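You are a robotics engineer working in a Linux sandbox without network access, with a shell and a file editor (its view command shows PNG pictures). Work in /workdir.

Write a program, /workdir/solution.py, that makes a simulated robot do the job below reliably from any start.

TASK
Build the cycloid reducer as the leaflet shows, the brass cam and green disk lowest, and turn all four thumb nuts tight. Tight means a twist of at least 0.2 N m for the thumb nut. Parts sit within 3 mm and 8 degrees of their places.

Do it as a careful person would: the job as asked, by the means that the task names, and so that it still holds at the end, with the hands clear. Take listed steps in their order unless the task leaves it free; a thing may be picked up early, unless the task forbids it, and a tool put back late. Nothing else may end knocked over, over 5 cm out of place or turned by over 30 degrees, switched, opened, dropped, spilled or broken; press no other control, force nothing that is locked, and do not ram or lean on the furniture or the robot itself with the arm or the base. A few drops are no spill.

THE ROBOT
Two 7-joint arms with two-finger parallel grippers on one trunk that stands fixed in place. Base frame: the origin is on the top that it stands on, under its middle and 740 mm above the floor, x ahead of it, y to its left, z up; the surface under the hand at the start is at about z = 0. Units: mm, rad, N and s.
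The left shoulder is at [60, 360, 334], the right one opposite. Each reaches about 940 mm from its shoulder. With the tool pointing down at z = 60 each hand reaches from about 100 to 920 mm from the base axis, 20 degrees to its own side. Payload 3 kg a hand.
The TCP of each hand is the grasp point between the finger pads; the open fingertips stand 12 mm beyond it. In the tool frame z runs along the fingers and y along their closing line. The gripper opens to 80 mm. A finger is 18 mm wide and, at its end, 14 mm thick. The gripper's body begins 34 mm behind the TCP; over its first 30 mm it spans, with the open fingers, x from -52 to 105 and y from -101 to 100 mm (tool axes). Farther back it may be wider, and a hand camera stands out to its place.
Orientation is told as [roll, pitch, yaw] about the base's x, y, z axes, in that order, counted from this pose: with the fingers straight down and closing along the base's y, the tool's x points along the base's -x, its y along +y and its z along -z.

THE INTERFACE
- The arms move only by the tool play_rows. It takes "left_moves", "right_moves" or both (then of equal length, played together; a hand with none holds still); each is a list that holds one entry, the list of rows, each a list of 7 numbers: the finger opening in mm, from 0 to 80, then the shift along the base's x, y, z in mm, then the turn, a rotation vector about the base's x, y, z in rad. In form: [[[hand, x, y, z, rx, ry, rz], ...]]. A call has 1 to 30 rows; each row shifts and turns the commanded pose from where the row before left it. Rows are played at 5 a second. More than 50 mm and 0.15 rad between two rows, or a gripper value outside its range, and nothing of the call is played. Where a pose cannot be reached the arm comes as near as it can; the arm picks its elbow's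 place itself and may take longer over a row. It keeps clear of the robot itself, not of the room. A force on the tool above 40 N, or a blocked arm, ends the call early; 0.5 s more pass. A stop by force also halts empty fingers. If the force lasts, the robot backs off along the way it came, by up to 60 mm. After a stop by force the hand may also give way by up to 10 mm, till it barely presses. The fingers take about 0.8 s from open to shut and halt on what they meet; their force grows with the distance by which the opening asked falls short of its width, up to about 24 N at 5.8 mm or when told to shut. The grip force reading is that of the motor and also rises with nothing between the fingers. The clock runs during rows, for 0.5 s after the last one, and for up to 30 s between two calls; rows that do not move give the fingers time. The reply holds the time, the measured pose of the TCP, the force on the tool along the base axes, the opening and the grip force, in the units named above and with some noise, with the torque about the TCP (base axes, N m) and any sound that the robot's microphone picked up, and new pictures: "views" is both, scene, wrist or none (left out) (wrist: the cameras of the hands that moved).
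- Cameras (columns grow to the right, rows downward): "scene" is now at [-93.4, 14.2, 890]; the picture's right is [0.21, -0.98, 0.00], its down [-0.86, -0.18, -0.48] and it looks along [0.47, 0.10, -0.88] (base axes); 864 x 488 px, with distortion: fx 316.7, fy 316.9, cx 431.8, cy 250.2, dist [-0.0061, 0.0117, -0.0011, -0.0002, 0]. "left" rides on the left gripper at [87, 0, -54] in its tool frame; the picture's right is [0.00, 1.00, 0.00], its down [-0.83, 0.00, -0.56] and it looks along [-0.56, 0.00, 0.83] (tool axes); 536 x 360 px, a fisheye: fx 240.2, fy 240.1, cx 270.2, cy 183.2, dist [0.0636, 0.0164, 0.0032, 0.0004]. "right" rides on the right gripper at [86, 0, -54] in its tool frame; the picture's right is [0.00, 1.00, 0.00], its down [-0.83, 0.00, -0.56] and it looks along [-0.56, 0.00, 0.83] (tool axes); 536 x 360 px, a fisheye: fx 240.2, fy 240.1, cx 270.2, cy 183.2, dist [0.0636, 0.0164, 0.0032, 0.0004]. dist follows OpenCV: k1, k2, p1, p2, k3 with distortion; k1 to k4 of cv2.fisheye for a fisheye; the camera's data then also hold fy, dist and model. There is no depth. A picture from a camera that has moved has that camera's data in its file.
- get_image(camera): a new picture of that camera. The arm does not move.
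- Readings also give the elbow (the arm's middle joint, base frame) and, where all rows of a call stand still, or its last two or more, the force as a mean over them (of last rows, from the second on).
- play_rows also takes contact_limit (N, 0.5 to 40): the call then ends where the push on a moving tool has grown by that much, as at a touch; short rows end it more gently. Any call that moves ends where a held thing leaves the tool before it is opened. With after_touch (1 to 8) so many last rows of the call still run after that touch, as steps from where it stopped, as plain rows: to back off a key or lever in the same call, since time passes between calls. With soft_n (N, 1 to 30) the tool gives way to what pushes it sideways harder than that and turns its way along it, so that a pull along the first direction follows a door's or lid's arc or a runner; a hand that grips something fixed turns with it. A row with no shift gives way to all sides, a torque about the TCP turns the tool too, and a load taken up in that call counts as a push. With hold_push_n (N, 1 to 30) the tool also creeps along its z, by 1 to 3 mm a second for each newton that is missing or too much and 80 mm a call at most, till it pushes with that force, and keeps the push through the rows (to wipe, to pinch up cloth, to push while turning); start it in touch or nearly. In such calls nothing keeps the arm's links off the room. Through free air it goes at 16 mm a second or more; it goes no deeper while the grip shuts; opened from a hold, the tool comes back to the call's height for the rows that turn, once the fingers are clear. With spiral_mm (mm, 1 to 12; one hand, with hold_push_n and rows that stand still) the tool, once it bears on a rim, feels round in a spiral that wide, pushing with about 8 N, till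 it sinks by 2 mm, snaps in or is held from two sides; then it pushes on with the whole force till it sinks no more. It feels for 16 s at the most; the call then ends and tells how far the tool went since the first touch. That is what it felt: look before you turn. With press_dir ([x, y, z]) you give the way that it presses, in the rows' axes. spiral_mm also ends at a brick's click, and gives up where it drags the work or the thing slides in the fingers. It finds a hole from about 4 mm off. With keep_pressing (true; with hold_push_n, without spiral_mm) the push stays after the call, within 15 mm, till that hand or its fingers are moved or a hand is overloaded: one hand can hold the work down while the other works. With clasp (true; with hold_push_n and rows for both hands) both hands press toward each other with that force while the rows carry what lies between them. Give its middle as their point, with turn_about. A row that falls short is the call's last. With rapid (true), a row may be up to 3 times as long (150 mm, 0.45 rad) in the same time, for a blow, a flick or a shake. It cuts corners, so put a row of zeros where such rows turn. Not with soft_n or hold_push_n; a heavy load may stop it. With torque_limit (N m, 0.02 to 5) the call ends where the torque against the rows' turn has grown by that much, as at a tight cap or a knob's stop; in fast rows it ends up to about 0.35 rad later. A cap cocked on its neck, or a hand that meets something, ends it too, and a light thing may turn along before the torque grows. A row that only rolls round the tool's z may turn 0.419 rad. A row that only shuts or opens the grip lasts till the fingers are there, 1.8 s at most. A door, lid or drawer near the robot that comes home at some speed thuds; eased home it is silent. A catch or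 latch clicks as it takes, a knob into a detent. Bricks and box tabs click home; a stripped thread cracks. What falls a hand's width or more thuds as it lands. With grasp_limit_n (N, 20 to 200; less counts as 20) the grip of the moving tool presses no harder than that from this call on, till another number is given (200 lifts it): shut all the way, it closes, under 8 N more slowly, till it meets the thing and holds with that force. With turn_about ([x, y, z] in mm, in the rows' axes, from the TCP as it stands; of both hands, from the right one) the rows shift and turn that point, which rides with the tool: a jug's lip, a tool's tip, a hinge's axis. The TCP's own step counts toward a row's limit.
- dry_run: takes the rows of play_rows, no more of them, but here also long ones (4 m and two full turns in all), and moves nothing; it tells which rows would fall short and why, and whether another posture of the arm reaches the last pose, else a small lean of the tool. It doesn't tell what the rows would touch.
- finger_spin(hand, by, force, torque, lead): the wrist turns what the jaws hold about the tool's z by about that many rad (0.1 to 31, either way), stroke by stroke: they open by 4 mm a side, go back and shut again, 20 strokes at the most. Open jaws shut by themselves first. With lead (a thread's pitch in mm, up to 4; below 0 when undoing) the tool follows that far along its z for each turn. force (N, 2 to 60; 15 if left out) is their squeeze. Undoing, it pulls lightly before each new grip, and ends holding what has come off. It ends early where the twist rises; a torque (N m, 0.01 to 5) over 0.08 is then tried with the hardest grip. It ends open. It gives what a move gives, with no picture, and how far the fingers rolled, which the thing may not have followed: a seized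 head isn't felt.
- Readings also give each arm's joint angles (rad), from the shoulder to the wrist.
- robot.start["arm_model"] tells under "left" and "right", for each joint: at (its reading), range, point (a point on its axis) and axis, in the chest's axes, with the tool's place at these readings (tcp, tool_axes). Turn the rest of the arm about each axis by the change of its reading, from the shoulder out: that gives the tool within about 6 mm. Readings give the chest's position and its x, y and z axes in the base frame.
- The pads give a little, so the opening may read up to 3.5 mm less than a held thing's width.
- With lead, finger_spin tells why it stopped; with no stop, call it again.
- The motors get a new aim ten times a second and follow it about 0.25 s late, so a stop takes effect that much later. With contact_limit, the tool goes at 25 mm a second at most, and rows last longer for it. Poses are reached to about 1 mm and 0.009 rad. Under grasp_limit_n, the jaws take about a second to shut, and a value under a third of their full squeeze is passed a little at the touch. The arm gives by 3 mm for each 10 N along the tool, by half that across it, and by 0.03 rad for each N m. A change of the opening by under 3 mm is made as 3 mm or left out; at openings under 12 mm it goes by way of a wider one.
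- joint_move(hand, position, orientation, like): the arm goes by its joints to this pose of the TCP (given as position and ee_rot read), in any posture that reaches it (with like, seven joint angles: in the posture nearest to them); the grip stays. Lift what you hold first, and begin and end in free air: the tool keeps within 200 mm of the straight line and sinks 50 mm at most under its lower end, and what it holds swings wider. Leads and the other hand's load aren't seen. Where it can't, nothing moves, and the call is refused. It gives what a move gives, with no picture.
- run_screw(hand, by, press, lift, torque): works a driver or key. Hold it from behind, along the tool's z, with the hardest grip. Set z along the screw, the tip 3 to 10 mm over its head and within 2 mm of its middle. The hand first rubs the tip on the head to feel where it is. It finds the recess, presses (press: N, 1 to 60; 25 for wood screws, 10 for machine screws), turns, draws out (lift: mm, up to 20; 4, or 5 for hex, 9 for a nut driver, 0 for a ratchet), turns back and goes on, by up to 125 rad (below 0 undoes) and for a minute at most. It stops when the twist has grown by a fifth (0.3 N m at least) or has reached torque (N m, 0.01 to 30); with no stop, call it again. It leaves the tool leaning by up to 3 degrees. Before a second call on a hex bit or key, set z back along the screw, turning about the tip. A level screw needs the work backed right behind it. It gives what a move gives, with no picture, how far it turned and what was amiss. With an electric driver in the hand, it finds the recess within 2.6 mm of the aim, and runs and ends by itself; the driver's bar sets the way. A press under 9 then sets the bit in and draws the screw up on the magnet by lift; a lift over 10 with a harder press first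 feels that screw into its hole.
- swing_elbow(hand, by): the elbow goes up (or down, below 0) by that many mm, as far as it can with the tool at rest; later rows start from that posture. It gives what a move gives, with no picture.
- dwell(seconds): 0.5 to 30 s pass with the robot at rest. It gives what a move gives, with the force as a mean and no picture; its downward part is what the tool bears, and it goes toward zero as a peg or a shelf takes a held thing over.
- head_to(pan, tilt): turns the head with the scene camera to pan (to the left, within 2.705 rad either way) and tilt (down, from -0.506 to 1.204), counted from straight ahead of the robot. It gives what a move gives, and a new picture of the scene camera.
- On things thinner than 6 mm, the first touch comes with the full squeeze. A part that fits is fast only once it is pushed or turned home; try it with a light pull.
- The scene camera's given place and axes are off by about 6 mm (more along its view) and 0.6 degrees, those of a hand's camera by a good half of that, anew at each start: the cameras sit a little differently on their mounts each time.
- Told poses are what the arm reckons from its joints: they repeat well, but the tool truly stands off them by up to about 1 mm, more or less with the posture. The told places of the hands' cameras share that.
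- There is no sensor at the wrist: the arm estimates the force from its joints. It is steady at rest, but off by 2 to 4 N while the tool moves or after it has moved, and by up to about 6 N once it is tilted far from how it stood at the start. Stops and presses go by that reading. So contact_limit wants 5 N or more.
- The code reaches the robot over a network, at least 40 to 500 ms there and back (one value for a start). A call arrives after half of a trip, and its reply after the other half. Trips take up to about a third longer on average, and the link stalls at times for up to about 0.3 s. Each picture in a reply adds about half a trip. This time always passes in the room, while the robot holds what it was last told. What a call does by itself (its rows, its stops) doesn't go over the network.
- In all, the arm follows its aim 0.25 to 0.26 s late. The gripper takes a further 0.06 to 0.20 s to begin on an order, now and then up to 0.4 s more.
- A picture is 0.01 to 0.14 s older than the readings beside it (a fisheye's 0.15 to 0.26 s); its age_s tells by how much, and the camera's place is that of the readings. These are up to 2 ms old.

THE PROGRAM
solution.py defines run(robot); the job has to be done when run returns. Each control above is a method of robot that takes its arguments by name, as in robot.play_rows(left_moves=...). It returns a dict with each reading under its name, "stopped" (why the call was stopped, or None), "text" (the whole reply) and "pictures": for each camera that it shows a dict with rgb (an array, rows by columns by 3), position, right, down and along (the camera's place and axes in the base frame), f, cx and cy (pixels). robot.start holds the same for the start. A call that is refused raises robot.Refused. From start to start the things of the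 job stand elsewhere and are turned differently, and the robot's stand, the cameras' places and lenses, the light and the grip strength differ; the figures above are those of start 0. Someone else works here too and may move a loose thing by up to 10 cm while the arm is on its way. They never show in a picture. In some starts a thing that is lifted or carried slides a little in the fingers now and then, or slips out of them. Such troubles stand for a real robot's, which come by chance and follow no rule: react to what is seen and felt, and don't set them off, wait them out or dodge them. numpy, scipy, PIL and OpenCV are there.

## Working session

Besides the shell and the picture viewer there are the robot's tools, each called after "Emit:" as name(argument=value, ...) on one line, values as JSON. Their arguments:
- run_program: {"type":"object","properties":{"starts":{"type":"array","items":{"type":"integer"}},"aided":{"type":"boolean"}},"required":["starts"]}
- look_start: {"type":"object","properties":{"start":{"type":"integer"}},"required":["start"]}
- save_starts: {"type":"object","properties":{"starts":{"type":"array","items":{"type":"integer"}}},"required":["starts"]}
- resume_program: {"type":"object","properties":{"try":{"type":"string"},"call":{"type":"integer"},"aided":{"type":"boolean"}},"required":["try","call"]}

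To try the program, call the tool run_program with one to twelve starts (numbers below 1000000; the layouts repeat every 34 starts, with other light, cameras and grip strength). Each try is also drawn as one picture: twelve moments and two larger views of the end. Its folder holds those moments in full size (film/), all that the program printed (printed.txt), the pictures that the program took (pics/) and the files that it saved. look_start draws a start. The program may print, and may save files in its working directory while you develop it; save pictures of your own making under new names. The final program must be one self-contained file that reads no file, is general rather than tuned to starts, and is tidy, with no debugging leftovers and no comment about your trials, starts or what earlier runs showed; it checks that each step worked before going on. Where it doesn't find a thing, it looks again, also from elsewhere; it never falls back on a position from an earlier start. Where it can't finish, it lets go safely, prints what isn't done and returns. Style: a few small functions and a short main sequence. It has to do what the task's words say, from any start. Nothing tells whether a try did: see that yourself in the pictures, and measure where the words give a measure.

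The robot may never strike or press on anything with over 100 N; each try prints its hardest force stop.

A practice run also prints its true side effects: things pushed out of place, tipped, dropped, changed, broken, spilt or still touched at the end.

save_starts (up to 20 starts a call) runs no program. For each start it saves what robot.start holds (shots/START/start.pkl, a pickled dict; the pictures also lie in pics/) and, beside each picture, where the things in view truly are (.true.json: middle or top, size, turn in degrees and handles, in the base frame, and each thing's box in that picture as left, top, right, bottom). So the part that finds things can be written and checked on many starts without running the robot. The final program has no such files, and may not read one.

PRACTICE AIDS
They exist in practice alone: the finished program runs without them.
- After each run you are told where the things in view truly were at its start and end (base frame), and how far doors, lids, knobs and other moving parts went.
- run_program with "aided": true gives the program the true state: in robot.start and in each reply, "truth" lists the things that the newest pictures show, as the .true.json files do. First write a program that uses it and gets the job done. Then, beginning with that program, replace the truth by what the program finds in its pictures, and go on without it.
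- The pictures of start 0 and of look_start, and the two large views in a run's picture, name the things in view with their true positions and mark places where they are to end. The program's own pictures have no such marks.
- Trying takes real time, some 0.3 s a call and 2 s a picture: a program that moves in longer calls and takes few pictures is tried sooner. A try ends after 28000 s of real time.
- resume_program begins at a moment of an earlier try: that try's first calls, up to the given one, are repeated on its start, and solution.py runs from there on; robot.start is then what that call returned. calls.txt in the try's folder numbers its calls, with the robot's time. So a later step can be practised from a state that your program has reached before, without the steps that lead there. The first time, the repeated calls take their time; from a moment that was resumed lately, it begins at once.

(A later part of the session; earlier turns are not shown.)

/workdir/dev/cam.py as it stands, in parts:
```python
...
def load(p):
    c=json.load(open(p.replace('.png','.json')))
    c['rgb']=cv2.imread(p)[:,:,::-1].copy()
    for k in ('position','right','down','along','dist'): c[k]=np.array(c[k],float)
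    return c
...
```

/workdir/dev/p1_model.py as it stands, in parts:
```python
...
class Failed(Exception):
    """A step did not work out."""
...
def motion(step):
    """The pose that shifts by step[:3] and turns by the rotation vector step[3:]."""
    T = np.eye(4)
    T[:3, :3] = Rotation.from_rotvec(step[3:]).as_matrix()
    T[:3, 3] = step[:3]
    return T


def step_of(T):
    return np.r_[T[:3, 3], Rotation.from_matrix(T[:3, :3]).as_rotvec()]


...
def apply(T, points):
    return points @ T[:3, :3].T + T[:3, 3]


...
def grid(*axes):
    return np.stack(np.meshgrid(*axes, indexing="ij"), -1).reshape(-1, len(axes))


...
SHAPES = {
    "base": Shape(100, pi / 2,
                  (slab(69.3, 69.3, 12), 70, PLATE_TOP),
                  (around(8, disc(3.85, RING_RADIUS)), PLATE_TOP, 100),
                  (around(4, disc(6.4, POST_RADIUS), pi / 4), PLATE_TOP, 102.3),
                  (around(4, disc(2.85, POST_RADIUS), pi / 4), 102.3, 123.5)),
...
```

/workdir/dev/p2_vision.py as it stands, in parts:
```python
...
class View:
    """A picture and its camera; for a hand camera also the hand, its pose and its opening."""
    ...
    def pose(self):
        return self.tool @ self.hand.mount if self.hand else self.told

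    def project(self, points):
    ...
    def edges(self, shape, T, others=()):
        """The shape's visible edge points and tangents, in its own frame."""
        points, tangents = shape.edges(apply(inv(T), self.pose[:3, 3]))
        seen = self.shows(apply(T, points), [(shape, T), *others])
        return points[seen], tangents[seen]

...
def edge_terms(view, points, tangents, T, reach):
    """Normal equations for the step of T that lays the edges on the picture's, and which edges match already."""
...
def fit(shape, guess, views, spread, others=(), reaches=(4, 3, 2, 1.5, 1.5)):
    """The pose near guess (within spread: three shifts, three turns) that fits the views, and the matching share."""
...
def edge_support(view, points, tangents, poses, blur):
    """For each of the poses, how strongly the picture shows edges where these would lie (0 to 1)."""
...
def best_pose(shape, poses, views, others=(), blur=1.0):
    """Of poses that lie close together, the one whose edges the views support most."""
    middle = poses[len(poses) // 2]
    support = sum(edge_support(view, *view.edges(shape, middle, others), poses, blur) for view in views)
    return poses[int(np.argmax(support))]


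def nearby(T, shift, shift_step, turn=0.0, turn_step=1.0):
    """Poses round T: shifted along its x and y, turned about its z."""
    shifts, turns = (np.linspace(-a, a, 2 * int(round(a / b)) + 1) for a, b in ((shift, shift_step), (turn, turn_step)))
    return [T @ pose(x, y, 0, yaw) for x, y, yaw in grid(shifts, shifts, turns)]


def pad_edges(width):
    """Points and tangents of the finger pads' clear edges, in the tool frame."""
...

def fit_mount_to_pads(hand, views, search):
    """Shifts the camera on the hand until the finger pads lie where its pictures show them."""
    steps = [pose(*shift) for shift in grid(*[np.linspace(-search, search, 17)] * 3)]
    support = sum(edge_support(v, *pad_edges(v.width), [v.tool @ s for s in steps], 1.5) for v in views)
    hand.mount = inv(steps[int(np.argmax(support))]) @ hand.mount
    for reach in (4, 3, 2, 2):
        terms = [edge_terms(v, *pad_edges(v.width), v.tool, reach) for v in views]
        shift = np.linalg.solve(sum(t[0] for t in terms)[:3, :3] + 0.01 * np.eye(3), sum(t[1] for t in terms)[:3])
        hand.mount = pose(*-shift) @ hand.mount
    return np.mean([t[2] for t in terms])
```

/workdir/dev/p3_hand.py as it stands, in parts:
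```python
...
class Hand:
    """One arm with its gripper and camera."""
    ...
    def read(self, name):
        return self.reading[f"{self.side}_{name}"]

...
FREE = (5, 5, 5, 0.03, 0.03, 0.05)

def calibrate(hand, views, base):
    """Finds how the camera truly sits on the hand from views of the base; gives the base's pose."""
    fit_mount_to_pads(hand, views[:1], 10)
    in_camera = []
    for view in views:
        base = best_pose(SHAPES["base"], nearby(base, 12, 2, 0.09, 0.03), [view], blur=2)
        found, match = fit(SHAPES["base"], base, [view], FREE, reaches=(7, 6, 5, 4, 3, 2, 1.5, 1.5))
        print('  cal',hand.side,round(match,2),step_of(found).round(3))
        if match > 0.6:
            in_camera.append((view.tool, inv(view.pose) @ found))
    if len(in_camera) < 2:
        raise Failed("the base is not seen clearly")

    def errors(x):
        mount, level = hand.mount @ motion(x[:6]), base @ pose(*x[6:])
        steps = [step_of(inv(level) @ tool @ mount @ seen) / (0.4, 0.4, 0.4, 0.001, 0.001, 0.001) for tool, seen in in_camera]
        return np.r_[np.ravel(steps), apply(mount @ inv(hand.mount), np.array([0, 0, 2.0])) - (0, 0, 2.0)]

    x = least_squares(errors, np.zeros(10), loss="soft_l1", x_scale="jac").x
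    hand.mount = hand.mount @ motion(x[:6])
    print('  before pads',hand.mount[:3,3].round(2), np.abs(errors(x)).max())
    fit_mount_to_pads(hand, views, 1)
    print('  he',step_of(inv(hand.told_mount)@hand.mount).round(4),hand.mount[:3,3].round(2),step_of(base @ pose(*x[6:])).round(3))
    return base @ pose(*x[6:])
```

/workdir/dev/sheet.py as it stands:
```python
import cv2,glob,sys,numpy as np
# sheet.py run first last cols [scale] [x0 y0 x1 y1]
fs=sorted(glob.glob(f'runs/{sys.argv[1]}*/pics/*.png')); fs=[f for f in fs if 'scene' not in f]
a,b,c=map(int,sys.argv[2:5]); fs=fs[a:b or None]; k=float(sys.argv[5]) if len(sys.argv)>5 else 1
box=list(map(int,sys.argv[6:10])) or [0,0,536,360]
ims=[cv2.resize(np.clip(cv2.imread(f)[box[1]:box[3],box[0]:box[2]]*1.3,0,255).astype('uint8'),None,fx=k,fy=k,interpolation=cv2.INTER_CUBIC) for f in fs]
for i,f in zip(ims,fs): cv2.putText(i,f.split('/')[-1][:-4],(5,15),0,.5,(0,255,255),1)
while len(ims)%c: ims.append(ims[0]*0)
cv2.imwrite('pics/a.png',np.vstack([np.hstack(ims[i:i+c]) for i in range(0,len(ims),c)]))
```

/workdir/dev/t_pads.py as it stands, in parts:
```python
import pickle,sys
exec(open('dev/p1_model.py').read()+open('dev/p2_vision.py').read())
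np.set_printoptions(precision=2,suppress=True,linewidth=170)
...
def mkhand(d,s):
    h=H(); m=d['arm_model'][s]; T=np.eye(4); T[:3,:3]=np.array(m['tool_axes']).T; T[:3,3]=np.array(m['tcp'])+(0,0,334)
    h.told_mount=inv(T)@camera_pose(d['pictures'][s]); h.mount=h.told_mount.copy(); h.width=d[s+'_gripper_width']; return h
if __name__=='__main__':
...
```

View /workdir/pics/a.png

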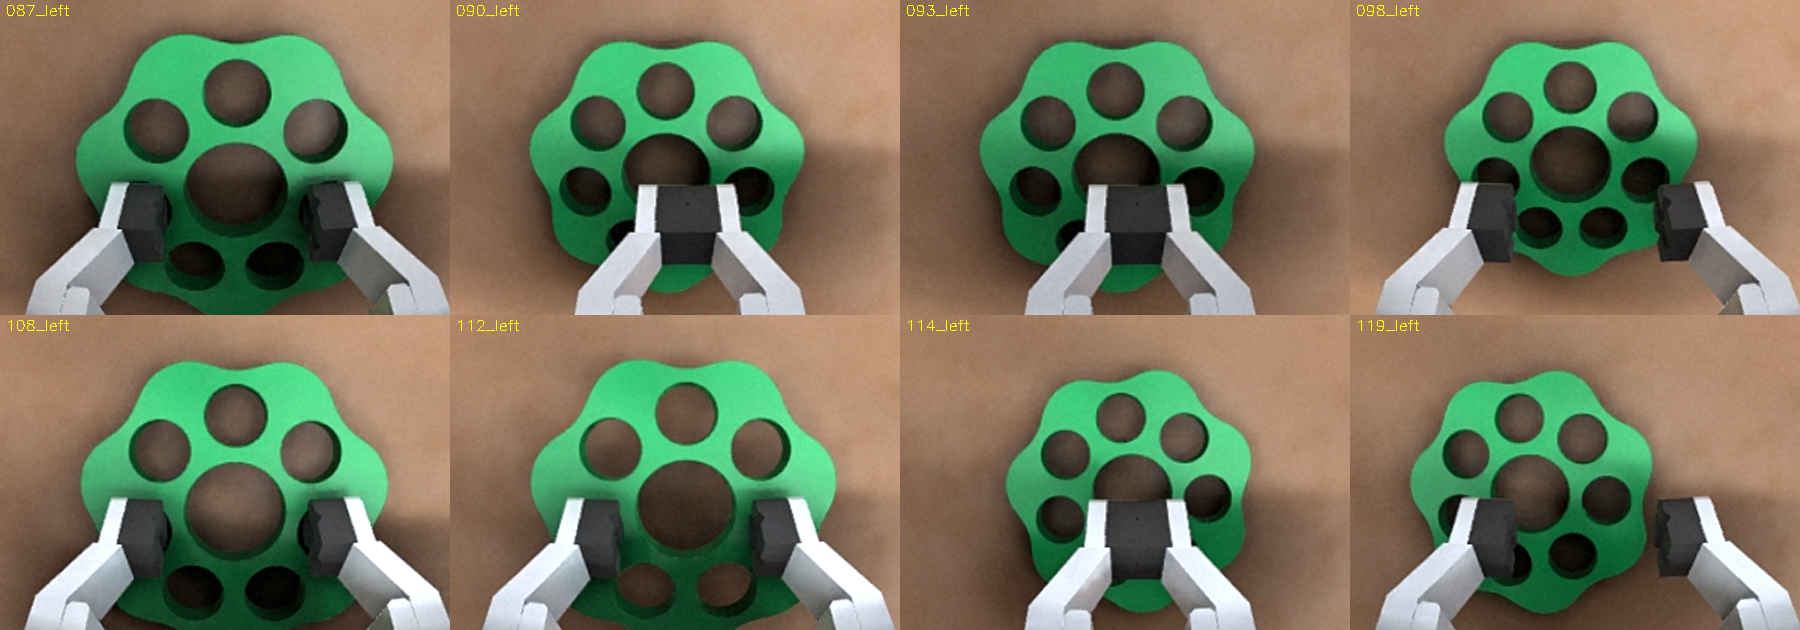

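```bash
cd /workdir
python3 - <<'EOF'
s=open('dev/p3_hand.py').read()
i=s.index('def calibrate')
s=s[:i]+'''def calibrate(hand, views, base):
    """Finds how the camera truly sits on the hand from its pads and views of the base; gives the base's pose."""
    shifts = [pose(*shift) for shift in grid(*[np.linspace(-10, 10, 17)] * 3)]
    support = sum(edge_support(v, *pad_edges(v.width), v.tool @ shifts, 1.5) for v in views[:2])
    hand.mount = inv(shifts[int(np.argmax(support))]) @ hand.mount
    sightings = []
    for view in views:
        base = best_pose(SHAPES["base"], nearby(base, 12, 2, 0.09, 0.03), [view], blur=2)
        found, match = fit(SHAPES["base"], base, [view], FREE, reaches=(7, 6, 5, 4, 3, 2, 1.5, 1.5))
        print('  cal',hand.side,round(match,2),step_of(found)*(1,1,1,1000,1000,1000))
        if match > 0.6:
            sightings.append((view.tool, inv(view.pose) @ found))
    if len(sightings) < 2:
        raise Failed("the base is not seen clearly")
    for reach in (5, 3, 2, 2):
        terms = [edge_terms(v, *pad_edges(v.width), v.tool, reach) for v in views]
        stiffness = np.mean([t[0] for t in terms], 0) + 0.01 * np.eye(6)
        by_pads = np.linalg.solve(stiffness, np.mean([t[1] for t in terms], 0))

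        def errors(x):
            mount, level = inv(motion(x[:6])) @ hand.mount, base @ pose(*x[6:])
            steps = [step_of(inv(level) @ tool @ mount @ seen) for tool, seen in sightings]
            return np.r_[np.ravel(steps / np.array([0.4, 0.4, 0.4, 0.0015, 0.0015, 0.001])),
                         np.linalg.cholesky(stiffness).T @ (x[:6] - by_pads)]

        x = least_squares(errors, np.zeros(10), loss="soft_l1", x_scale="jac").x
        hand.mount, base = inv(motion(x[:6])) @ hand.mount, base @ pose(*x[6:])
    print('  he',step_of(inv(hand.told_mount)@hand.mount)*(1,1,1,100,100,100),hand.mount[:3,3].round(2),step_of(base)*(1,1,1,1000,1000,1000),np.abs(errors(0*x)).max(),np.mean([t[2] for t in terms]))
    return base
'''
open('dev/p3_hand.py','w').write(s)
s=open('dev/p2_vision.py').read()
s=s[:s.index('\n\ndef fit_mount_to_pads')]
open('dev/p2_vision.py','w').write(s)
EOF
cat > dev/off.py <<'EOF'
# offline helpers: exec the library, rebuild Views from saved runs
import pickle,sys,glob,json,time
exec(''.join(open(f).read() for f in sorted(glob.glob('/workdir/dev/p[0-9]_*.py'))))
np.set_printoptions(precision=2,suppress=True,linewidth=170)
def loadpic(p):
    c=json.load(open(p.replace('.png','.json'))); c['rgb']=cv2.imread(p)[:,:,::-1].copy(); return c
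class FakeRobot:
    def __init__(s,n): s.start=pickle.load(open(f'/workdir/shots/{n}/start.pkl','rb'))
def mkview(p,h,w=80):
    h.reading=dict(h.reading); h.reading[h.side+'_gripper_width']=w; return View(loadpic(p),h)
def overlay(v,items,k=3,box=None,gain=1.3,others=()):
    im=cv2.resize(np.clip(v.rgb*gain,0,255).astype('uint8'),None,fx=k,fy=k,interpolation=cv2.INTER_CUBIC)
    for shape,T in items:
        P,_=v.edges(shape,T,others)
        for u in v.project(apply(T,P)): cv2.circle(im,tuple(np.round((u+.5)*k-.5).astype(int)),0 if k<4 else 1,(255,0,255),-1)
    if box: im=im[box[1]*k:box[3]*k,box[0]*k:box[2]*k]
    return np.ascontiguousarray(im[:,:,::-1])
EOF
cat > dev/t_cal.py <<'EOF'
exec(open('dev/off.py').read())
r=FakeRobot(0)
for s in ('right','left'):
    fs=sorted(glob.glob(f'runs/007_start0/pics/*{s}.png'))[1:]
    for sel in (range(11),(0,2,4,6),(1,4,8)):
        h=Hand(r,s); t=time.time()
        calibrate(h,[mkview(fs[i],h,79.9) for i in sel],pose(313,147,0,.02)); print(time.time()-t)
EOF
python3 dev/t_cal.py
```

```text
  cal right 0.79 [308.13 149.31   0.02  -4.75   9.42  -2.62]
  cal right 0.78 [308.17 149.03   0.19  -7.52   6.71  -0.36]
  cal right 0.88 [309.25 148.6   -0.18  -7.02   1.34  -1.86]
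  cal right 0.82 [308.47 147.87  -0.49 -10.99   6.48  -2.94]
  cal right 0.83 [310.5  148.09  -0.03 -12.68  -3.56  -1.27]
  cal right 0.85 [309.77 148.06  -0.27  -6.96   4.76   1.71]
  cal right 0.88 [311.29 149.69  -0.32  -0.12  -7.24  -2.9 ]
  cal right 0.83 [311.93 150.34   0.04   2.65  -9.09  -1.63]
  cal right 0.83 [310.29 147.7   -0.32  -9.55   0.91  -0.82]
  cal right 0.83 [308.42 148.92  -0.62  -6.53   2.63  -3.56]
  cal right 0.84 [308.5  150.81  -0.3    0.81   6.8   -2.3 ]
  he [-0.83  2.63 -4.21 -0.79  0.5   0.04] [ 86.6   -0.55 -58.74] [309.85 149.76  -0.77   0.     0.     0.47] 6.118004589622979 0.9943181818181818
2.7855417728424072
  cal right 0.79 [308.13 149.31   0.02  -4.75   9.42  -2.62]
  cal right 0.88 [309.25 148.6   -0.18  -7.02   1.34  -1.86]
  cal right 0.83 [310.5  148.09  -0.03 -12.68  -3.56  -1.27]
  cal right 0.88 [311.29 149.69  -0.32  -0.12  -7.24  -2.9 ]
  he [-0.96  2.59 -4.25 -0.79  0.58 -0.02] [ 86.66  -0.67 -58.76] [309.96 149.83  -0.74   0.     0.     1.24] 3.1667127203660814 1.0
0.9520266056060791
  cal right 0.78 [308.17 149.03   0.19  -7.52   6.71  -0.36]
  cal right 0.83 [310.5  148.09  -0.03 -12.68  -3.56  -1.27]
  cal right 0.83 [310.29 147.7   -0.32  -9.55   0.91  -0.82]
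  he [-1.07  2.45 -4.21 -0.93  0.61 -0.2 ] [ 86.75  -0.78 -58.64] [309.93 149.74  -0.63   0.     0.     3.73] 2.7369860594263207 0.9756944444444444
0.8022060394287109
  cal left 0.83 [311.   149.02  -0.37  -1.83   0.78  -3.21]
  cal left 0.82 [310.83 148.79  -0.67  -5.28  -2.    -2.14]
  cal left 0.85 [311.28 148.18  -0.6   -3.89  -2.68  -2.64]
  cal left 0.78 [310.51 147.37   1.41  -5.34   0.66  -4.54]
  cal left 0.8 [309.92 148.47  -0.14  -0.86   3.22  -2.83]
  cal left 0.85 [310.1  148.18  -0.38  -1.81  -1.47  -1.96]
  cal left 0.88 [309.12 148.31  -0.68   1.34   2.9   -2.91]
  cal left 0.85 [308.81 148.79  -0.38   4.58   1.14  -2.5 ]
  cal left 0.84 [309.53 148.6   -0.11   0.14   2.67  -4.26]
  cal left 0.87 [311.23 149.05  -0.8   -1.34  -3.73  -3.33]
  cal left 0.88 [310.91 150.42  -0.72   2.42  -6.71  -4.47]
  he [-3.05 -0.24 -0.53  0.22  0.38 -0.15] [ 87.53  -3.63 -54.11] [310.08 149.19  -0.27   0.     0.     0.21] 3.994011598954117 0.990530303030303
2.6659996509552
  cal left 0.83 [311.   149.02  -0.37  -1.83   0.78  -3.21]
  cal left 0.85 [311.28 148.18  -0.6   -3.89  -2.68  -2.64]
  cal left 0.8 [309.92 148.47  -0.14  -0.86   3.22  -2.83]
  cal left 0.88 [309.12 148.31  -0.68   1.34   2.9   -2.91]
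  he [-3.07 -0.17 -0.26  0.19  0.48 -0.32] [ 87.32  -3.65 -53.92] [310.31 149.02  -0.49   0.     0.     2.45] 1.9389466719697928 0.9947916666666666
1.011857032775879
  cal left 0.82 [309.68 148.81  -0.18  -4.94  -2.07  -2.18]
  cal left 0.8 [309.93 149.74  -0.12  -0.84   3.11  -2.77]
  cal left 0.84 [309.45 149.85  -0.12   0.14   2.63  -4.26]
  he [-3.13 -0.23 -0.19  0.11  0.54 -0.32] [ 87.33  -3.71 -53.83] [310.3  149.26  -0.3    0.     0.     2.09] 0.9817679626794356 1.0
0.8618342876434326
```

```bash
cd /workdir; ls; ls dev runs; cat dev/build.sh; cat dev/p1_model.py
```

```text
__pycache__
dev
pics
runs
shots
solution.py
start0
dev:
ba.py
build.sh
cam.py
edge.py
meas1.py
mv.py
off.py
p1_model.py
p2_vision.py
p3_hand.py
pads.py
sheet.py
t_cal.py
t_pads.py
x1.py

runs:
002_start1
004_start0
005_start0
006_start0
007_start0
008_start0
#!/bin/bash
# usage: dev/build.sh [extra files]  -> solution.py
cd /workdir; cat dev/p[0-9]_*.py "$@" > solution.py; python3 -m py_compile solution.py
"""Builds the cycloid reducer of the leaflet with two arms. Lengths are in mm, poses are 4 x 4 matrices."""
from functools import lru_cache

import cv2
import numpy as np
from numpy import cos, pi, sin
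from numpy.linalg import inv, norm
from scipy.optimize import least_squares
from scipy.spatial.transform import Rotation


class Failed(Exception):
    """A step did not work out."""


# ---------------------------------------------------------------- poses

def pose(x=0.0, y=0.0, z=0.0, yaw=0.0, pitch=0.0, roll=0.0):
    T = np.eye(4)
    T[:3, :3] = Rotation.from_euler("xyz", (roll, pitch, yaw)).as_matrix()
    T[:3, 3] = x, y, z
    return T


def motion(step):
    """The pose that shifts by step[:3] and turns by the rotation vector step[3:]."""
    T = np.eye(4)
    T[:3, :3] = Rotation.from_rotvec(step[3:]).as_matrix()
    T[:3, 3] = step[:3]
    return T


def step_of(T):
    return np.r_[T[:3, 3], Rotation.from_matrix(T[:3, :3]).as_rotvec()]


def step_between(A, B):
    """Shift and turn from pose A to pose B, along the robot's axes."""
    return np.r_[B[:3, 3] - A[:3, 3], Rotation.from_matrix(B[:3, :3] @ A[:3, :3].T).as_rotvec()]


def apply(T, points):
    return points @ T[:3, :3].T + T[:3, 3]


def raised(T, height):
    return pose(z=height) @ T


def yaw_of(T):
    return np.arctan2(T[1, 0], T[0, 0])


def apart(A, B):
    """Distance of two poses as seen from above."""
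    return norm(A[:2, 3] - B[:2, 3])


def wrap(angle, period=2 * pi):
    return (angle + period / 2) % period - period / 2


def grid(*axes):
    return np.stack(np.meshgrid(*axes, indexing="ij"), -1).reshape(-1, len(axes))


DOWN = np.diag([-1.0, 1.0, -1.0, 1.0])  # the tool's axes with the fingers straight down


# ---------------------------------------------------------------- shapes
# A plane figure is a function of (x, y): the distance to its outline, below zero inside.

def disc(radius, x0=0.0):
    return lambda x, y: np.hypot(x - x0, y) - radius


def slab(half_x, half_y, corner=0.0, x0=0.0):
    def figure(x, y):
        a, b = abs(x - x0) - half_x + corner, abs(y) - half_y + corner
        return np.hypot(np.maximum(a, 0), np.maximum(b, 0)) + np.minimum(np.maximum(a, b), 0) - corner
    return figure


def around(count, figure, phase=0.0):
    """The figure repeated count times round the origin."""
    def repeated(x, y):
        radius, angle = np.hypot(x, y), wrap(np.arctan2(y, x) - phase, 2 * pi / count)
        return figure(radius * cos(angle), radius * sin(angle))
    return repeated


def lobes(mean, *heights, count, phase=0.0):
    def figure(x, y):
        angle = count * (np.arctan2(y, x) - phase)
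        return np.hypot(x, y) - mean - sum(h * cos((k + 1) * angle) for k, h in enumerate(heights))
    return figure


def union(*figures):
    return lambda x, y: np.minimum.reduce([f(x, y) for f in figures])


def cut(figure, *holes):
    return lambda x, y: np.maximum(figure(x, y), -union(*holes)(x, y))


def keyed(radius, flat, x0=0.0, side=1):
    """A circle with a flat on its +x (side 1) or -x (side -1) side."""
    return lambda x, y: np.maximum(np.hypot(x - x0, y) - radius, side * (x - x0) - flat)


@lru_cache(None)
def outline(figure, radius):
    """Points about 1 mm apart on the figure's outline, their normals and the index of each one's successor."""
    line = np.arange(-radius - 1, radius + 1, 0.25)
    inside = (figure(line[None], line[:, None]) < 0).astype(np.uint8)
    loops = [line[c[::4, 0]] for c in cv2.findContours(inside, cv2.RETR_LIST, cv2.CHAIN_APPROX_NONE)[0]]
    starts = np.cumsum([0] + [len(loop) for loop in loops])
    successor = np.concatenate([np.roll(np.arange(a, b), -1) for a, b in zip(starts, starts[1:])])
    xy = np.vstack(loops)
    for _ in range(3):
        value = figure(*xy.T)
        slope = np.stack([figure(*(xy + d).T) - figure(*(xy - d).T) for d in np.eye(2) * 0.01], 1) / 0.02
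        xy = xy - slope * (value / np.maximum((slope ** 2).sum(1), 0.25))[:, None]
    return xy, slope / np.maximum(norm(slope, axis=1, keepdims=True), 1e-6), successor


class Shape:
    """A stack of layers (figure, bottom, top) that looks the same after a turn by `period`."""

    def __init__(self, radius, period, *layers):
        self.radius, self.period, self.layers = radius, period, layers
        self.height = max(top for _, _, top in layers)

    def distance(self, points):
        x, y, z = np.moveaxis(points, -1, 0)
        return np.minimum.reduce([np.maximum(f(x, y), np.maximum(z0 - z, z - z1)) for f, z0, z1 in self.layers])

    def hides(self, points, eye):
        """Which of the points cannot be seen from the eye through this shape."""
        rays = (eye - points) / norm(eye - points, axis=1, keepdims=True)
        rise = np.where(abs(rays[:, 2]) < 1e-6, 1e-6, rays[:, 2])
        hidden = np.zeros(len(points), bool)
        for figure, z0, z1 in self.layers:
            a, b = (np.clip((z - points[:, 2]) / rise, 0, 100) for z in (z0 + 0.1, z1 - 0.1))
            along = a[:, None] + (b - a)[:, None] * np.linspace(0, 1, 12)
            x, y = (points[:, k, None] + along * rays[:, k, None] for k in (0, 1))
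            hidden |= (a != b) & (figure(x, y).min(1) < -0.15)
        return hidden

    def edges(self, eye):
        """Points and tangents of the edges that face the eye."""
        points, tangents = [], []
        for figure, z0, z1 in self.layers:
            xy, normal, successor = outline(figure, self.radius)
            wall = ((eye[:2] - xy) * normal).sum(1)
            wall_looks_tall = wall * (z1 - z0) > 1.2e-2 * ((eye - np.c_[xy, 0 * wall + z1]) ** 2).sum(1)
            for z, face_seen in ((z1, eye[2] > z1), (z0, eye[2] < z0)):
                seen = (wall < 0) | wall_looks_tall if face_seen else wall > 0
                points.append(np.c_[xy, 0 * wall + z][seen])
                tangents.append(np.c_[-normal[:, 1], normal[:, 0], 0 * wall][seen])
            for corner in xy[(wall > 0) != (wall[successor] > 0)]:
                points.append(grid(corner[:1], corner[1:], np.arange(z0 + 2, z1 - 1.5)))
                tangents.append(np.tile([0.0, 0.0, 1.0], (len(points[-1]), 1)))
        return np.vstack(points), np.vstack(tangents)


PLATE_TOP, RING_RADIUS, POST_RADIUS, THROW, LAYER = 78.0, 56.0, 80.6, 3.0, 9.0
LOBE = 2 * pi / 7


def cam_shape(flat_side):
    """A cam; its x axis points from the bore to its middle."""
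    return Shape(15, 2 * pi, (cut(disc(14.9), keyed(5.3, 3.8, -THROW, flat_side)), 0, LAYER))


def disk_shape(lobe_phase):
    """A lobed disk; its x axis points at one of the seven holes."""
    rim = lobes(46.3, 2.9, -0.2, count=7, phase=lobe_phase)
    return Shape(50, LOBE, (cut(rim, disc(15.2), around(7, disc(9.3, 29))), 0, LAYER))


SHAPES = {
    "base": Shape(100, pi / 2,
                  (slab(69.3, 69.3, 12), 70, PLATE_TOP),
                  (around(8, disc(3.85, RING_RADIUS)), PLATE_TOP, 100),
                  (around(4, disc(6.4, POST_RADIUS), pi / 4), PLATE_TOP, 102.3),
                  (around(4, disc(2.85, POST_RADIUS), pi / 4), 102.3, 123.5)),
    "shaft": Shape(6, 2 * pi, (keyed(4.9, 3.5), 0, 17)),
    "roller": Shape(9, 0, (cut(disc(8.9), disc(4.4)), 0.3, 21.7)),
    "brass cam": cam_shape(-1),
    "green disk": disk_shape(LOBE / 2),
    "steel cam": cam_shape(1),
    "yellow disk": disk_shape(0),
    "flange": Shape(37, LOBE, (around(7, disc(6, 29)), 0, 17), (disc(37), 17, 22), (disc(19.8), 22, 49)),
    "bearing": Shape(26, 0, (cut(disc(26), disc(20)), 0, 12)),
    "cover": Shape(90, pi / 2, (cut(union(disc(35), around(4, slab(64.5, 8.5, 8.5)),
                                          around(4, slab(89.1, 8.5, 8.5), pi / 4)),
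                                    disc(26.2), around(4, disc(3.5, POST_RADIUS), pi / 4)), 0, 8)),
    "nut": Shape(13, 0, (cut(disc(12.4), disc(3.2)), 0, 12)),
}


def hand_boxes(width):
    """The hand as boxes (lower corner, upper corner) in the tool frame; the first four are the fingers."""
    w = width / 2
    return np.array([[(-9, w, -6), (9, w + 14, 12)], [(-9, -w - 14, -6), (9, -w, 12)],
                     [(-11, w + 5, -35), (11, w + 26, -6)], [(-11, -w - 26, -35), (11, -w - 5, -6)],
                     [(-21, -103, -110), (21, 103, -34)], [(-53, -17, -82), (-21, 17, -44)],
                     [(72, -16, -84), (112, 16, -47)], [(21, -8, -100), (72, 8, -68)],
                     [(-45, -45, -300), (45, 45, -80)]], float)
```

```bash
cd /workdir; cat dev/p2_vision.py dev/p3_hand.py
```

```text
# ---------------------------------------------------------------- fitting shapes to pictures

def camera_pose(picture):
    T = np.eye(4)
    T[:3] = np.column_stack([picture[key] for key in ("right", "down", "along", "position")])
    return T


class View:
    """A picture and its camera; for a hand camera also the hand, its pose and its opening."""

    def __init__(self, picture, hand=None):
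        self.picture, self.hand, self.told = picture, hand, camera_pose(picture)
        self.rgb = np.asarray(picture["rgb"], np.float32)
        self.tones = np.sqrt(self.rgb + 8)
        if hand:
            self.tool, self.width = self.told @ inv(hand.told_mount), hand.width

    @property
    def pose(self):
        return self.tool @ self.hand.mount if self.hand else self.told

    def project(self, points):
        p, k = self.picture, self.picture["dist"]
        x, y, z = np.moveaxis(apply(inv(self.pose), points), -1, 0)
        off_axis = np.hypot(x, y) + 1e-9
        if p["model"] == "fisheye":
            angle = np.arctan2(off_axis, z)
            scale = angle * np.polyval([*k[::-1], 1], angle ** 2) / off_axis
        else:
            z = np.maximum(z, 1.0)
            scale = np.polyval([k[1], k[0], 1], (off_axis / z) ** 2) / z
        return np.stack([p["f"] * x * scale + p["cx"], p["fy"] * y * scale + p["cy"]], -1)

    def shows(self, points, things=()):
        """Which points lie in the picture, hidden neither by the hand nor by the things (shape, pose)."""
        uv, (rows, columns) = self.project(points), self.rgb.shape[:2]
        seen = ((uv > 4) & (uv < (columns - 5, rows - 5))).all(1)
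        if self.hand:
            seen &= norm(uv - (self.picture["cx"], self.picture["cy"]), axis=1) < 0.52 * columns
            eye = self.hand.mount[:3, 3]
            rays = apply(inv(self.tool), points) - eye + 1e-9
            for low, high in hand_boxes(self.width)[:5]:
                a, b = (low - 0.7 - eye) / rays, (high + 0.7 - eye) / rays
                enter = np.minimum(a, b).max(1)
                seen &= ~((enter < np.maximum(a, b).min(1)) & (enter > 0) & (enter < 1))
        for shape, T in things:
            seen[seen] = ~shape.hides(apply(inv(T), points[seen]), apply(inv(T), self.pose[:3, 3]))
        return seen

    def edges(self, shape, T, others=()):
        """The shape's visible edge points and tangents, in its own frame."""
        points, tangents = shape.edges(apply(inv(T), self.pose[:3, 3]))
        seen = self.shows(apply(T, points), [(shape, T), *others])
        return points[seen], tangents[seen]

    def normals(self, points, tangents, T):
        uv = self.project(apply(T, points))
        along = self.project(apply(T, points + 0.05 * tangents)) - uv
        return uv, along[:, ::-1] * (1, -1) / (norm(along, axis=1, keepdims=True) + 1e-9)


def sample(image, uv):
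    uv = np.asarray(uv, np.float32)
    return cv2.remap(image, uv[..., 0], uv[..., 1], cv2.INTER_LINEAR)


def nearest_edges(view, uv, normal, reach):
    """For each point the offset (pixels) along its normal to the likeliest edge, and that edge's contrast."""
    offsets = np.arange(-reach - 1.5, reach + 1.6, 0.5)
    lines = uv[:, None] + offsets[:, None] * normal[:, None]
    along = (normal[:, ::-1] * (1, -1))[:, None]
    profile = sum(sample(view.tones, lines + k * along) for k in (-1, 0, 1)) / 3
    contrast = norm(profile[:, 2:] - profile[:, :-2], axis=-1)
    before, here, after = contrast[:, :-2], contrast[:, 1:-1], contrast[:, 2:]
    merit = (here > before) * (here >= after) * np.sqrt(here) * np.exp(-0.5 * (offsets[2:-2] / reach) ** 2)
    best = np.arange(len(uv)), merit.argmax(1)
    a, b, c = before[best], here[best], after[best]
    return offsets[2:-2][best[1]] + 0.25 * (a - c) / np.minimum(a - 2 * b + c, -1e-6), b * (merit[best] > 0)


def edge_terms(view, points, tangents, T, reach):
    """Normal equations for the step of T that lays the edges on the picture's, and which edges match already."""
    if len(points) == 0:
        return np.zeros((6, 6)), np.zeros(6), np.zeros(0, bool)
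    uv, normal = view.normals(points, tangents, T)
    offset, contrast = nearest_edges(view, uv, normal, reach)
    slope = np.stack([((view.project(apply(T, points + d)) - uv) * normal).sum(1) for d in np.eye(3) * 0.01], 1) / 0.01
    jacobian = np.c_[slope, np.cross(points, slope)]
    weight = np.clip(contrast - 0.2, 0, 1) / (1 + (offset / (0.4 * reach)) ** 2) ** 2
    return jacobian.T @ (jacobian * weight[:, None]), jacobian.T @ (weight * offset), \
        (abs(offset) < 0.9) & (contrast > 0.3)


def fit(shape, guess, views, spread, others=(), reaches=(4, 3, 2, 1.5, 1.5)):
    """The pose near guess (within spread: three shifts, three turns) that fits the views, and the matching share."""
    T, stiffness = guess, 1 / np.square(spread)
    for reach in reaches:
        terms = [edge_terms(view, *view.edges(shape, T, others), T, reach) for view in views]
        pull = sum(t[1] for t in terms) - stiffness * step_of(inv(guess) @ T)
        T = T @ motion(np.linalg.solve(sum(t[0] for t in terms) + np.diag(stiffness), pull))
    matches = np.concatenate([t[2] for t in terms])
    return T, matches.sum() / max(len(matches), 25)


def edge_support(view, points, tangents, poses, blur):
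    """For each of the poses, how strongly the picture shows edges where these would lie (0 to 1)."""
    if len(points) == 0:
        return np.zeros(len(poses))
    dx, dy = (cv2.Sobel(view.tones, cv2.CV_32F, *d, scale=0.125) for d in ((1, 0), (0, 1)))
    tensor = cv2.GaussianBlur(np.dstack([(dx * dx).sum(2), (dx * dy).sum(2), (dy * dy).sum(2)]), (0, 0), blur)
    thin = 1 + len(points) // 400
    points, tangents, poses = points[::thin], tangents[::thin], np.asarray(poses)
    uv, ahead = (view.project(p @ poses[:, :3, :3].transpose(0, 2, 1) + poses[:, None, :3, 3])
                 for p in (points, points + 0.05 * tangents))
    tx, ty = np.moveaxis(ahead - uv, -1, 0)
    xx, xy, yy = np.moveaxis(sample(tensor, uv), -1, 0)
    across = (xx * ty * ty - 2 * xy * tx * ty + yy * tx * tx) / (tx * tx + ty * ty + 1e-12)
    return ((2 * across - xx - yy) / (xx + yy + 0.15)).mean(1)


def best_pose(shape, poses, views, others=(), blur=1.0):
    """Of poses that lie close together, the one whose edges the views support most."""
    middle = poses[len(poses) // 2]
    support = sum(edge_support(view, *view.edges(shape, middle, others), poses, blur) for view in views)
    return poses[int(np.argmax(support))]


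def nearby(T, shift, shift_step, turn=0.0, turn_step=1.0):
    """Poses round T: shifted along its x and y, turned about its z."""
    shifts, turns = (np.linspace(-a, a, 2 * int(round(a / b)) + 1) for a, b in ((shift, shift_step), (turn, turn_step)))
    return [T @ pose(x, y, 0, yaw) for x, y, yaw in grid(shifts, shifts, turns)]


def pad_edges(width):
    """Points and tangents of the finger pads' clear edges, in the tool frame."""
    corners = np.array([(8.9, 0.5, 10.3), (8.9, 9.2, 10.3), (8.9, 9.4, -4.7), (8.9, 8.2, -4.9), (-8.9, 8.4, -4.7),
                        (-8.9, 0.3, -4.6)]) + (0, width / 2, 0)
    shares = np.linspace(0.15, 0.85, 12)[:, None]
    sides = [(corners[k] * (1, s, 1), corners[k + 1] * (1, s, 1)) for k in (0, 1, 3, 4) for s in (1, -1)]
    return (np.vstack([a + shares * (b - a) for a, b in sides]),
            np.vstack([np.tile((b - a) / norm(b - a), (len(shares), 1)) for a, b in sides]))


# ---------------------------------------------------------------- moving

def rows_along(poses, width, pace=40.0, turn=0.14):
    """Rows that lead through the poses, each at most pace mm and turn rad long."""
    rows = []
    for A, B in zip(poses, poses[1:]):
        step = step_between(A, B)
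        count = int(max(1, np.ceil(norm(step[:3]) / pace), np.ceil(norm(step[3:]) / turn)))
        rows += [[float(width), *(step / count).tolist()]] * count
    return rows


class Hand:
    """One arm with its gripper and camera."""

    def __init__(self, robot, side):
        self.robot, self.side, self.reading, self.aim = robot, side, robot.start, 80.0
        model = robot.start["arm_model"][side]
        tool = pose(*np.add(model["tcp"], robot.start["chest position"]))
        tool[:3, :3] = np.transpose(model["tool_axes"])
        self.told_mount = inv(tool) @ camera_pose(robot.start["pictures"][side])
        self.mount = self.told_mount.copy()
        self.shoulder = np.array(model["point"][0][:2])

    @property
    def tool(self):
        return pose(*self.read("position"), *self.read("ee_rot")[::-1]) @ DOWN

    @property
    def width(self):
        return self.read("gripper_width")

    def read(self, name):
        return self.reading[f"{self.side}_{name}"]

    def play(self, rows, **options):
        """Plays the rows; tells why they were stopped, if they were."""
        for first in range(0, len(rows), 30):
            self.reading = self.robot.play_rows(**{f"{self.side}_moves": [rows[first:first + 30]]}, **options)
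            if self.reading["stopped"]:
                return self.reading["stopped"]
        return None

    def rest(self, count):
        return [[float(self.aim), 0, 0, 0, 0, 0, 0]] * count

    def move(self, *poses, pace=40.0, rest=1, **options):
        return self.play(rows_along([self.tool, *poses], self.aim, pace) + self.rest(rest), **options)

    def settle(self, goal, tolerance=0.2):
        """Takes out what the arm falls short of the goal."""
        for _ in range(4):
            error = step_between(self.tool, goal)
            if norm(error[:2]) < tolerance and abs(error[2]) < 2 * tolerance and norm(error[3:]) < 0.006:
                return
            self.move(goal)

    def grip(self, width):
        self.aim = float(np.clip(width, 0, 80))
        self.play(self.rest(4))

    def look(self):
        self.play(self.rest(2), views="wrist")
        return View(self.reading["pictures"][self.side], self)


def viewpoint(hand, target, distance, yaw, pitch=0.0):
    """The tool pose from which the hand's camera looks at the target point."""
    turned = pose(yaw=yaw, pitch=pitch) @ DOWN
    return pose(*(target - apply(turned @ hand.mount, np.array([0, 0, distance])))) @ turned


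FREE = (5, 5, 5, 0.03, 0.03, 0.05)


def calibrate(hand, views, base):
    """Finds how the camera truly sits on the hand from its pads and views of the base; gives the base's pose."""
    shifts = [pose(*shift) for shift in grid(*[np.linspace(-10, 10, 17)] * 3)]
    support = sum(edge_support(v, *pad_edges(v.width), v.tool @ shifts, 1.5) for v in views[:2])
    hand.mount = inv(shifts[int(np.argmax(support))]) @ hand.mount
    sightings = []
    for view in views:
        base = best_pose(SHAPES["base"], nearby(base, 12, 2, 0.09, 0.03), [view], blur=2)
        found, match = fit(SHAPES["base"], base, [view], FREE, reaches=(7, 6, 5, 4, 3, 2, 1.5, 1.5))
        print('  cal',hand.side,round(match,2),step_of(found)*(1,1,1,1000,1000,1000))
        if match > 0.6:
            sightings.append((view.tool, inv(view.pose) @ found))
    if len(sightings) < 2:
        raise Failed("the base is not seen clearly")
    for reach in (5, 3, 2, 2):
        terms = [edge_terms(v, *pad_edges(v.width), v.tool, reach) for v in views]
        stiffness = np.mean([t[0] for t in terms], 0) + 0.01 * np.eye(6)
        by_pads = np.linalg.solve(stiffness, np.mean([t[1] for t in terms], 0))

        def errors(x):
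            mount, level = inv(motion(x[:6])) @ hand.mount, base @ pose(*x[6:])
            steps = [step_of(inv(level) @ tool @ mount @ seen) for tool, seen in sightings]
            return np.r_[np.ravel(steps / np.array([0.4, 0.4, 0.4, 0.0015, 0.0015, 0.001])),
                         np.linalg.cholesky(stiffness).T @ (x[:6] - by_pads)]

        x = least_squares(errors, np.zeros(10), loss="soft_l1", x_scale="jac").x
        hand.mount, base = inv(motion(x[:6])) @ hand.mount, base @ pose(*x[6:])
    print('  he',step_of(inv(hand.told_mount)@hand.mount)*(1,1,1,100,100,100),hand.mount[:3,3].round(2),step_of(base)*(1,1,1,1000,1000,1000),np.abs(errors(0*x)).max(),np.mean([t[2] for t in terms]))
    return base
```

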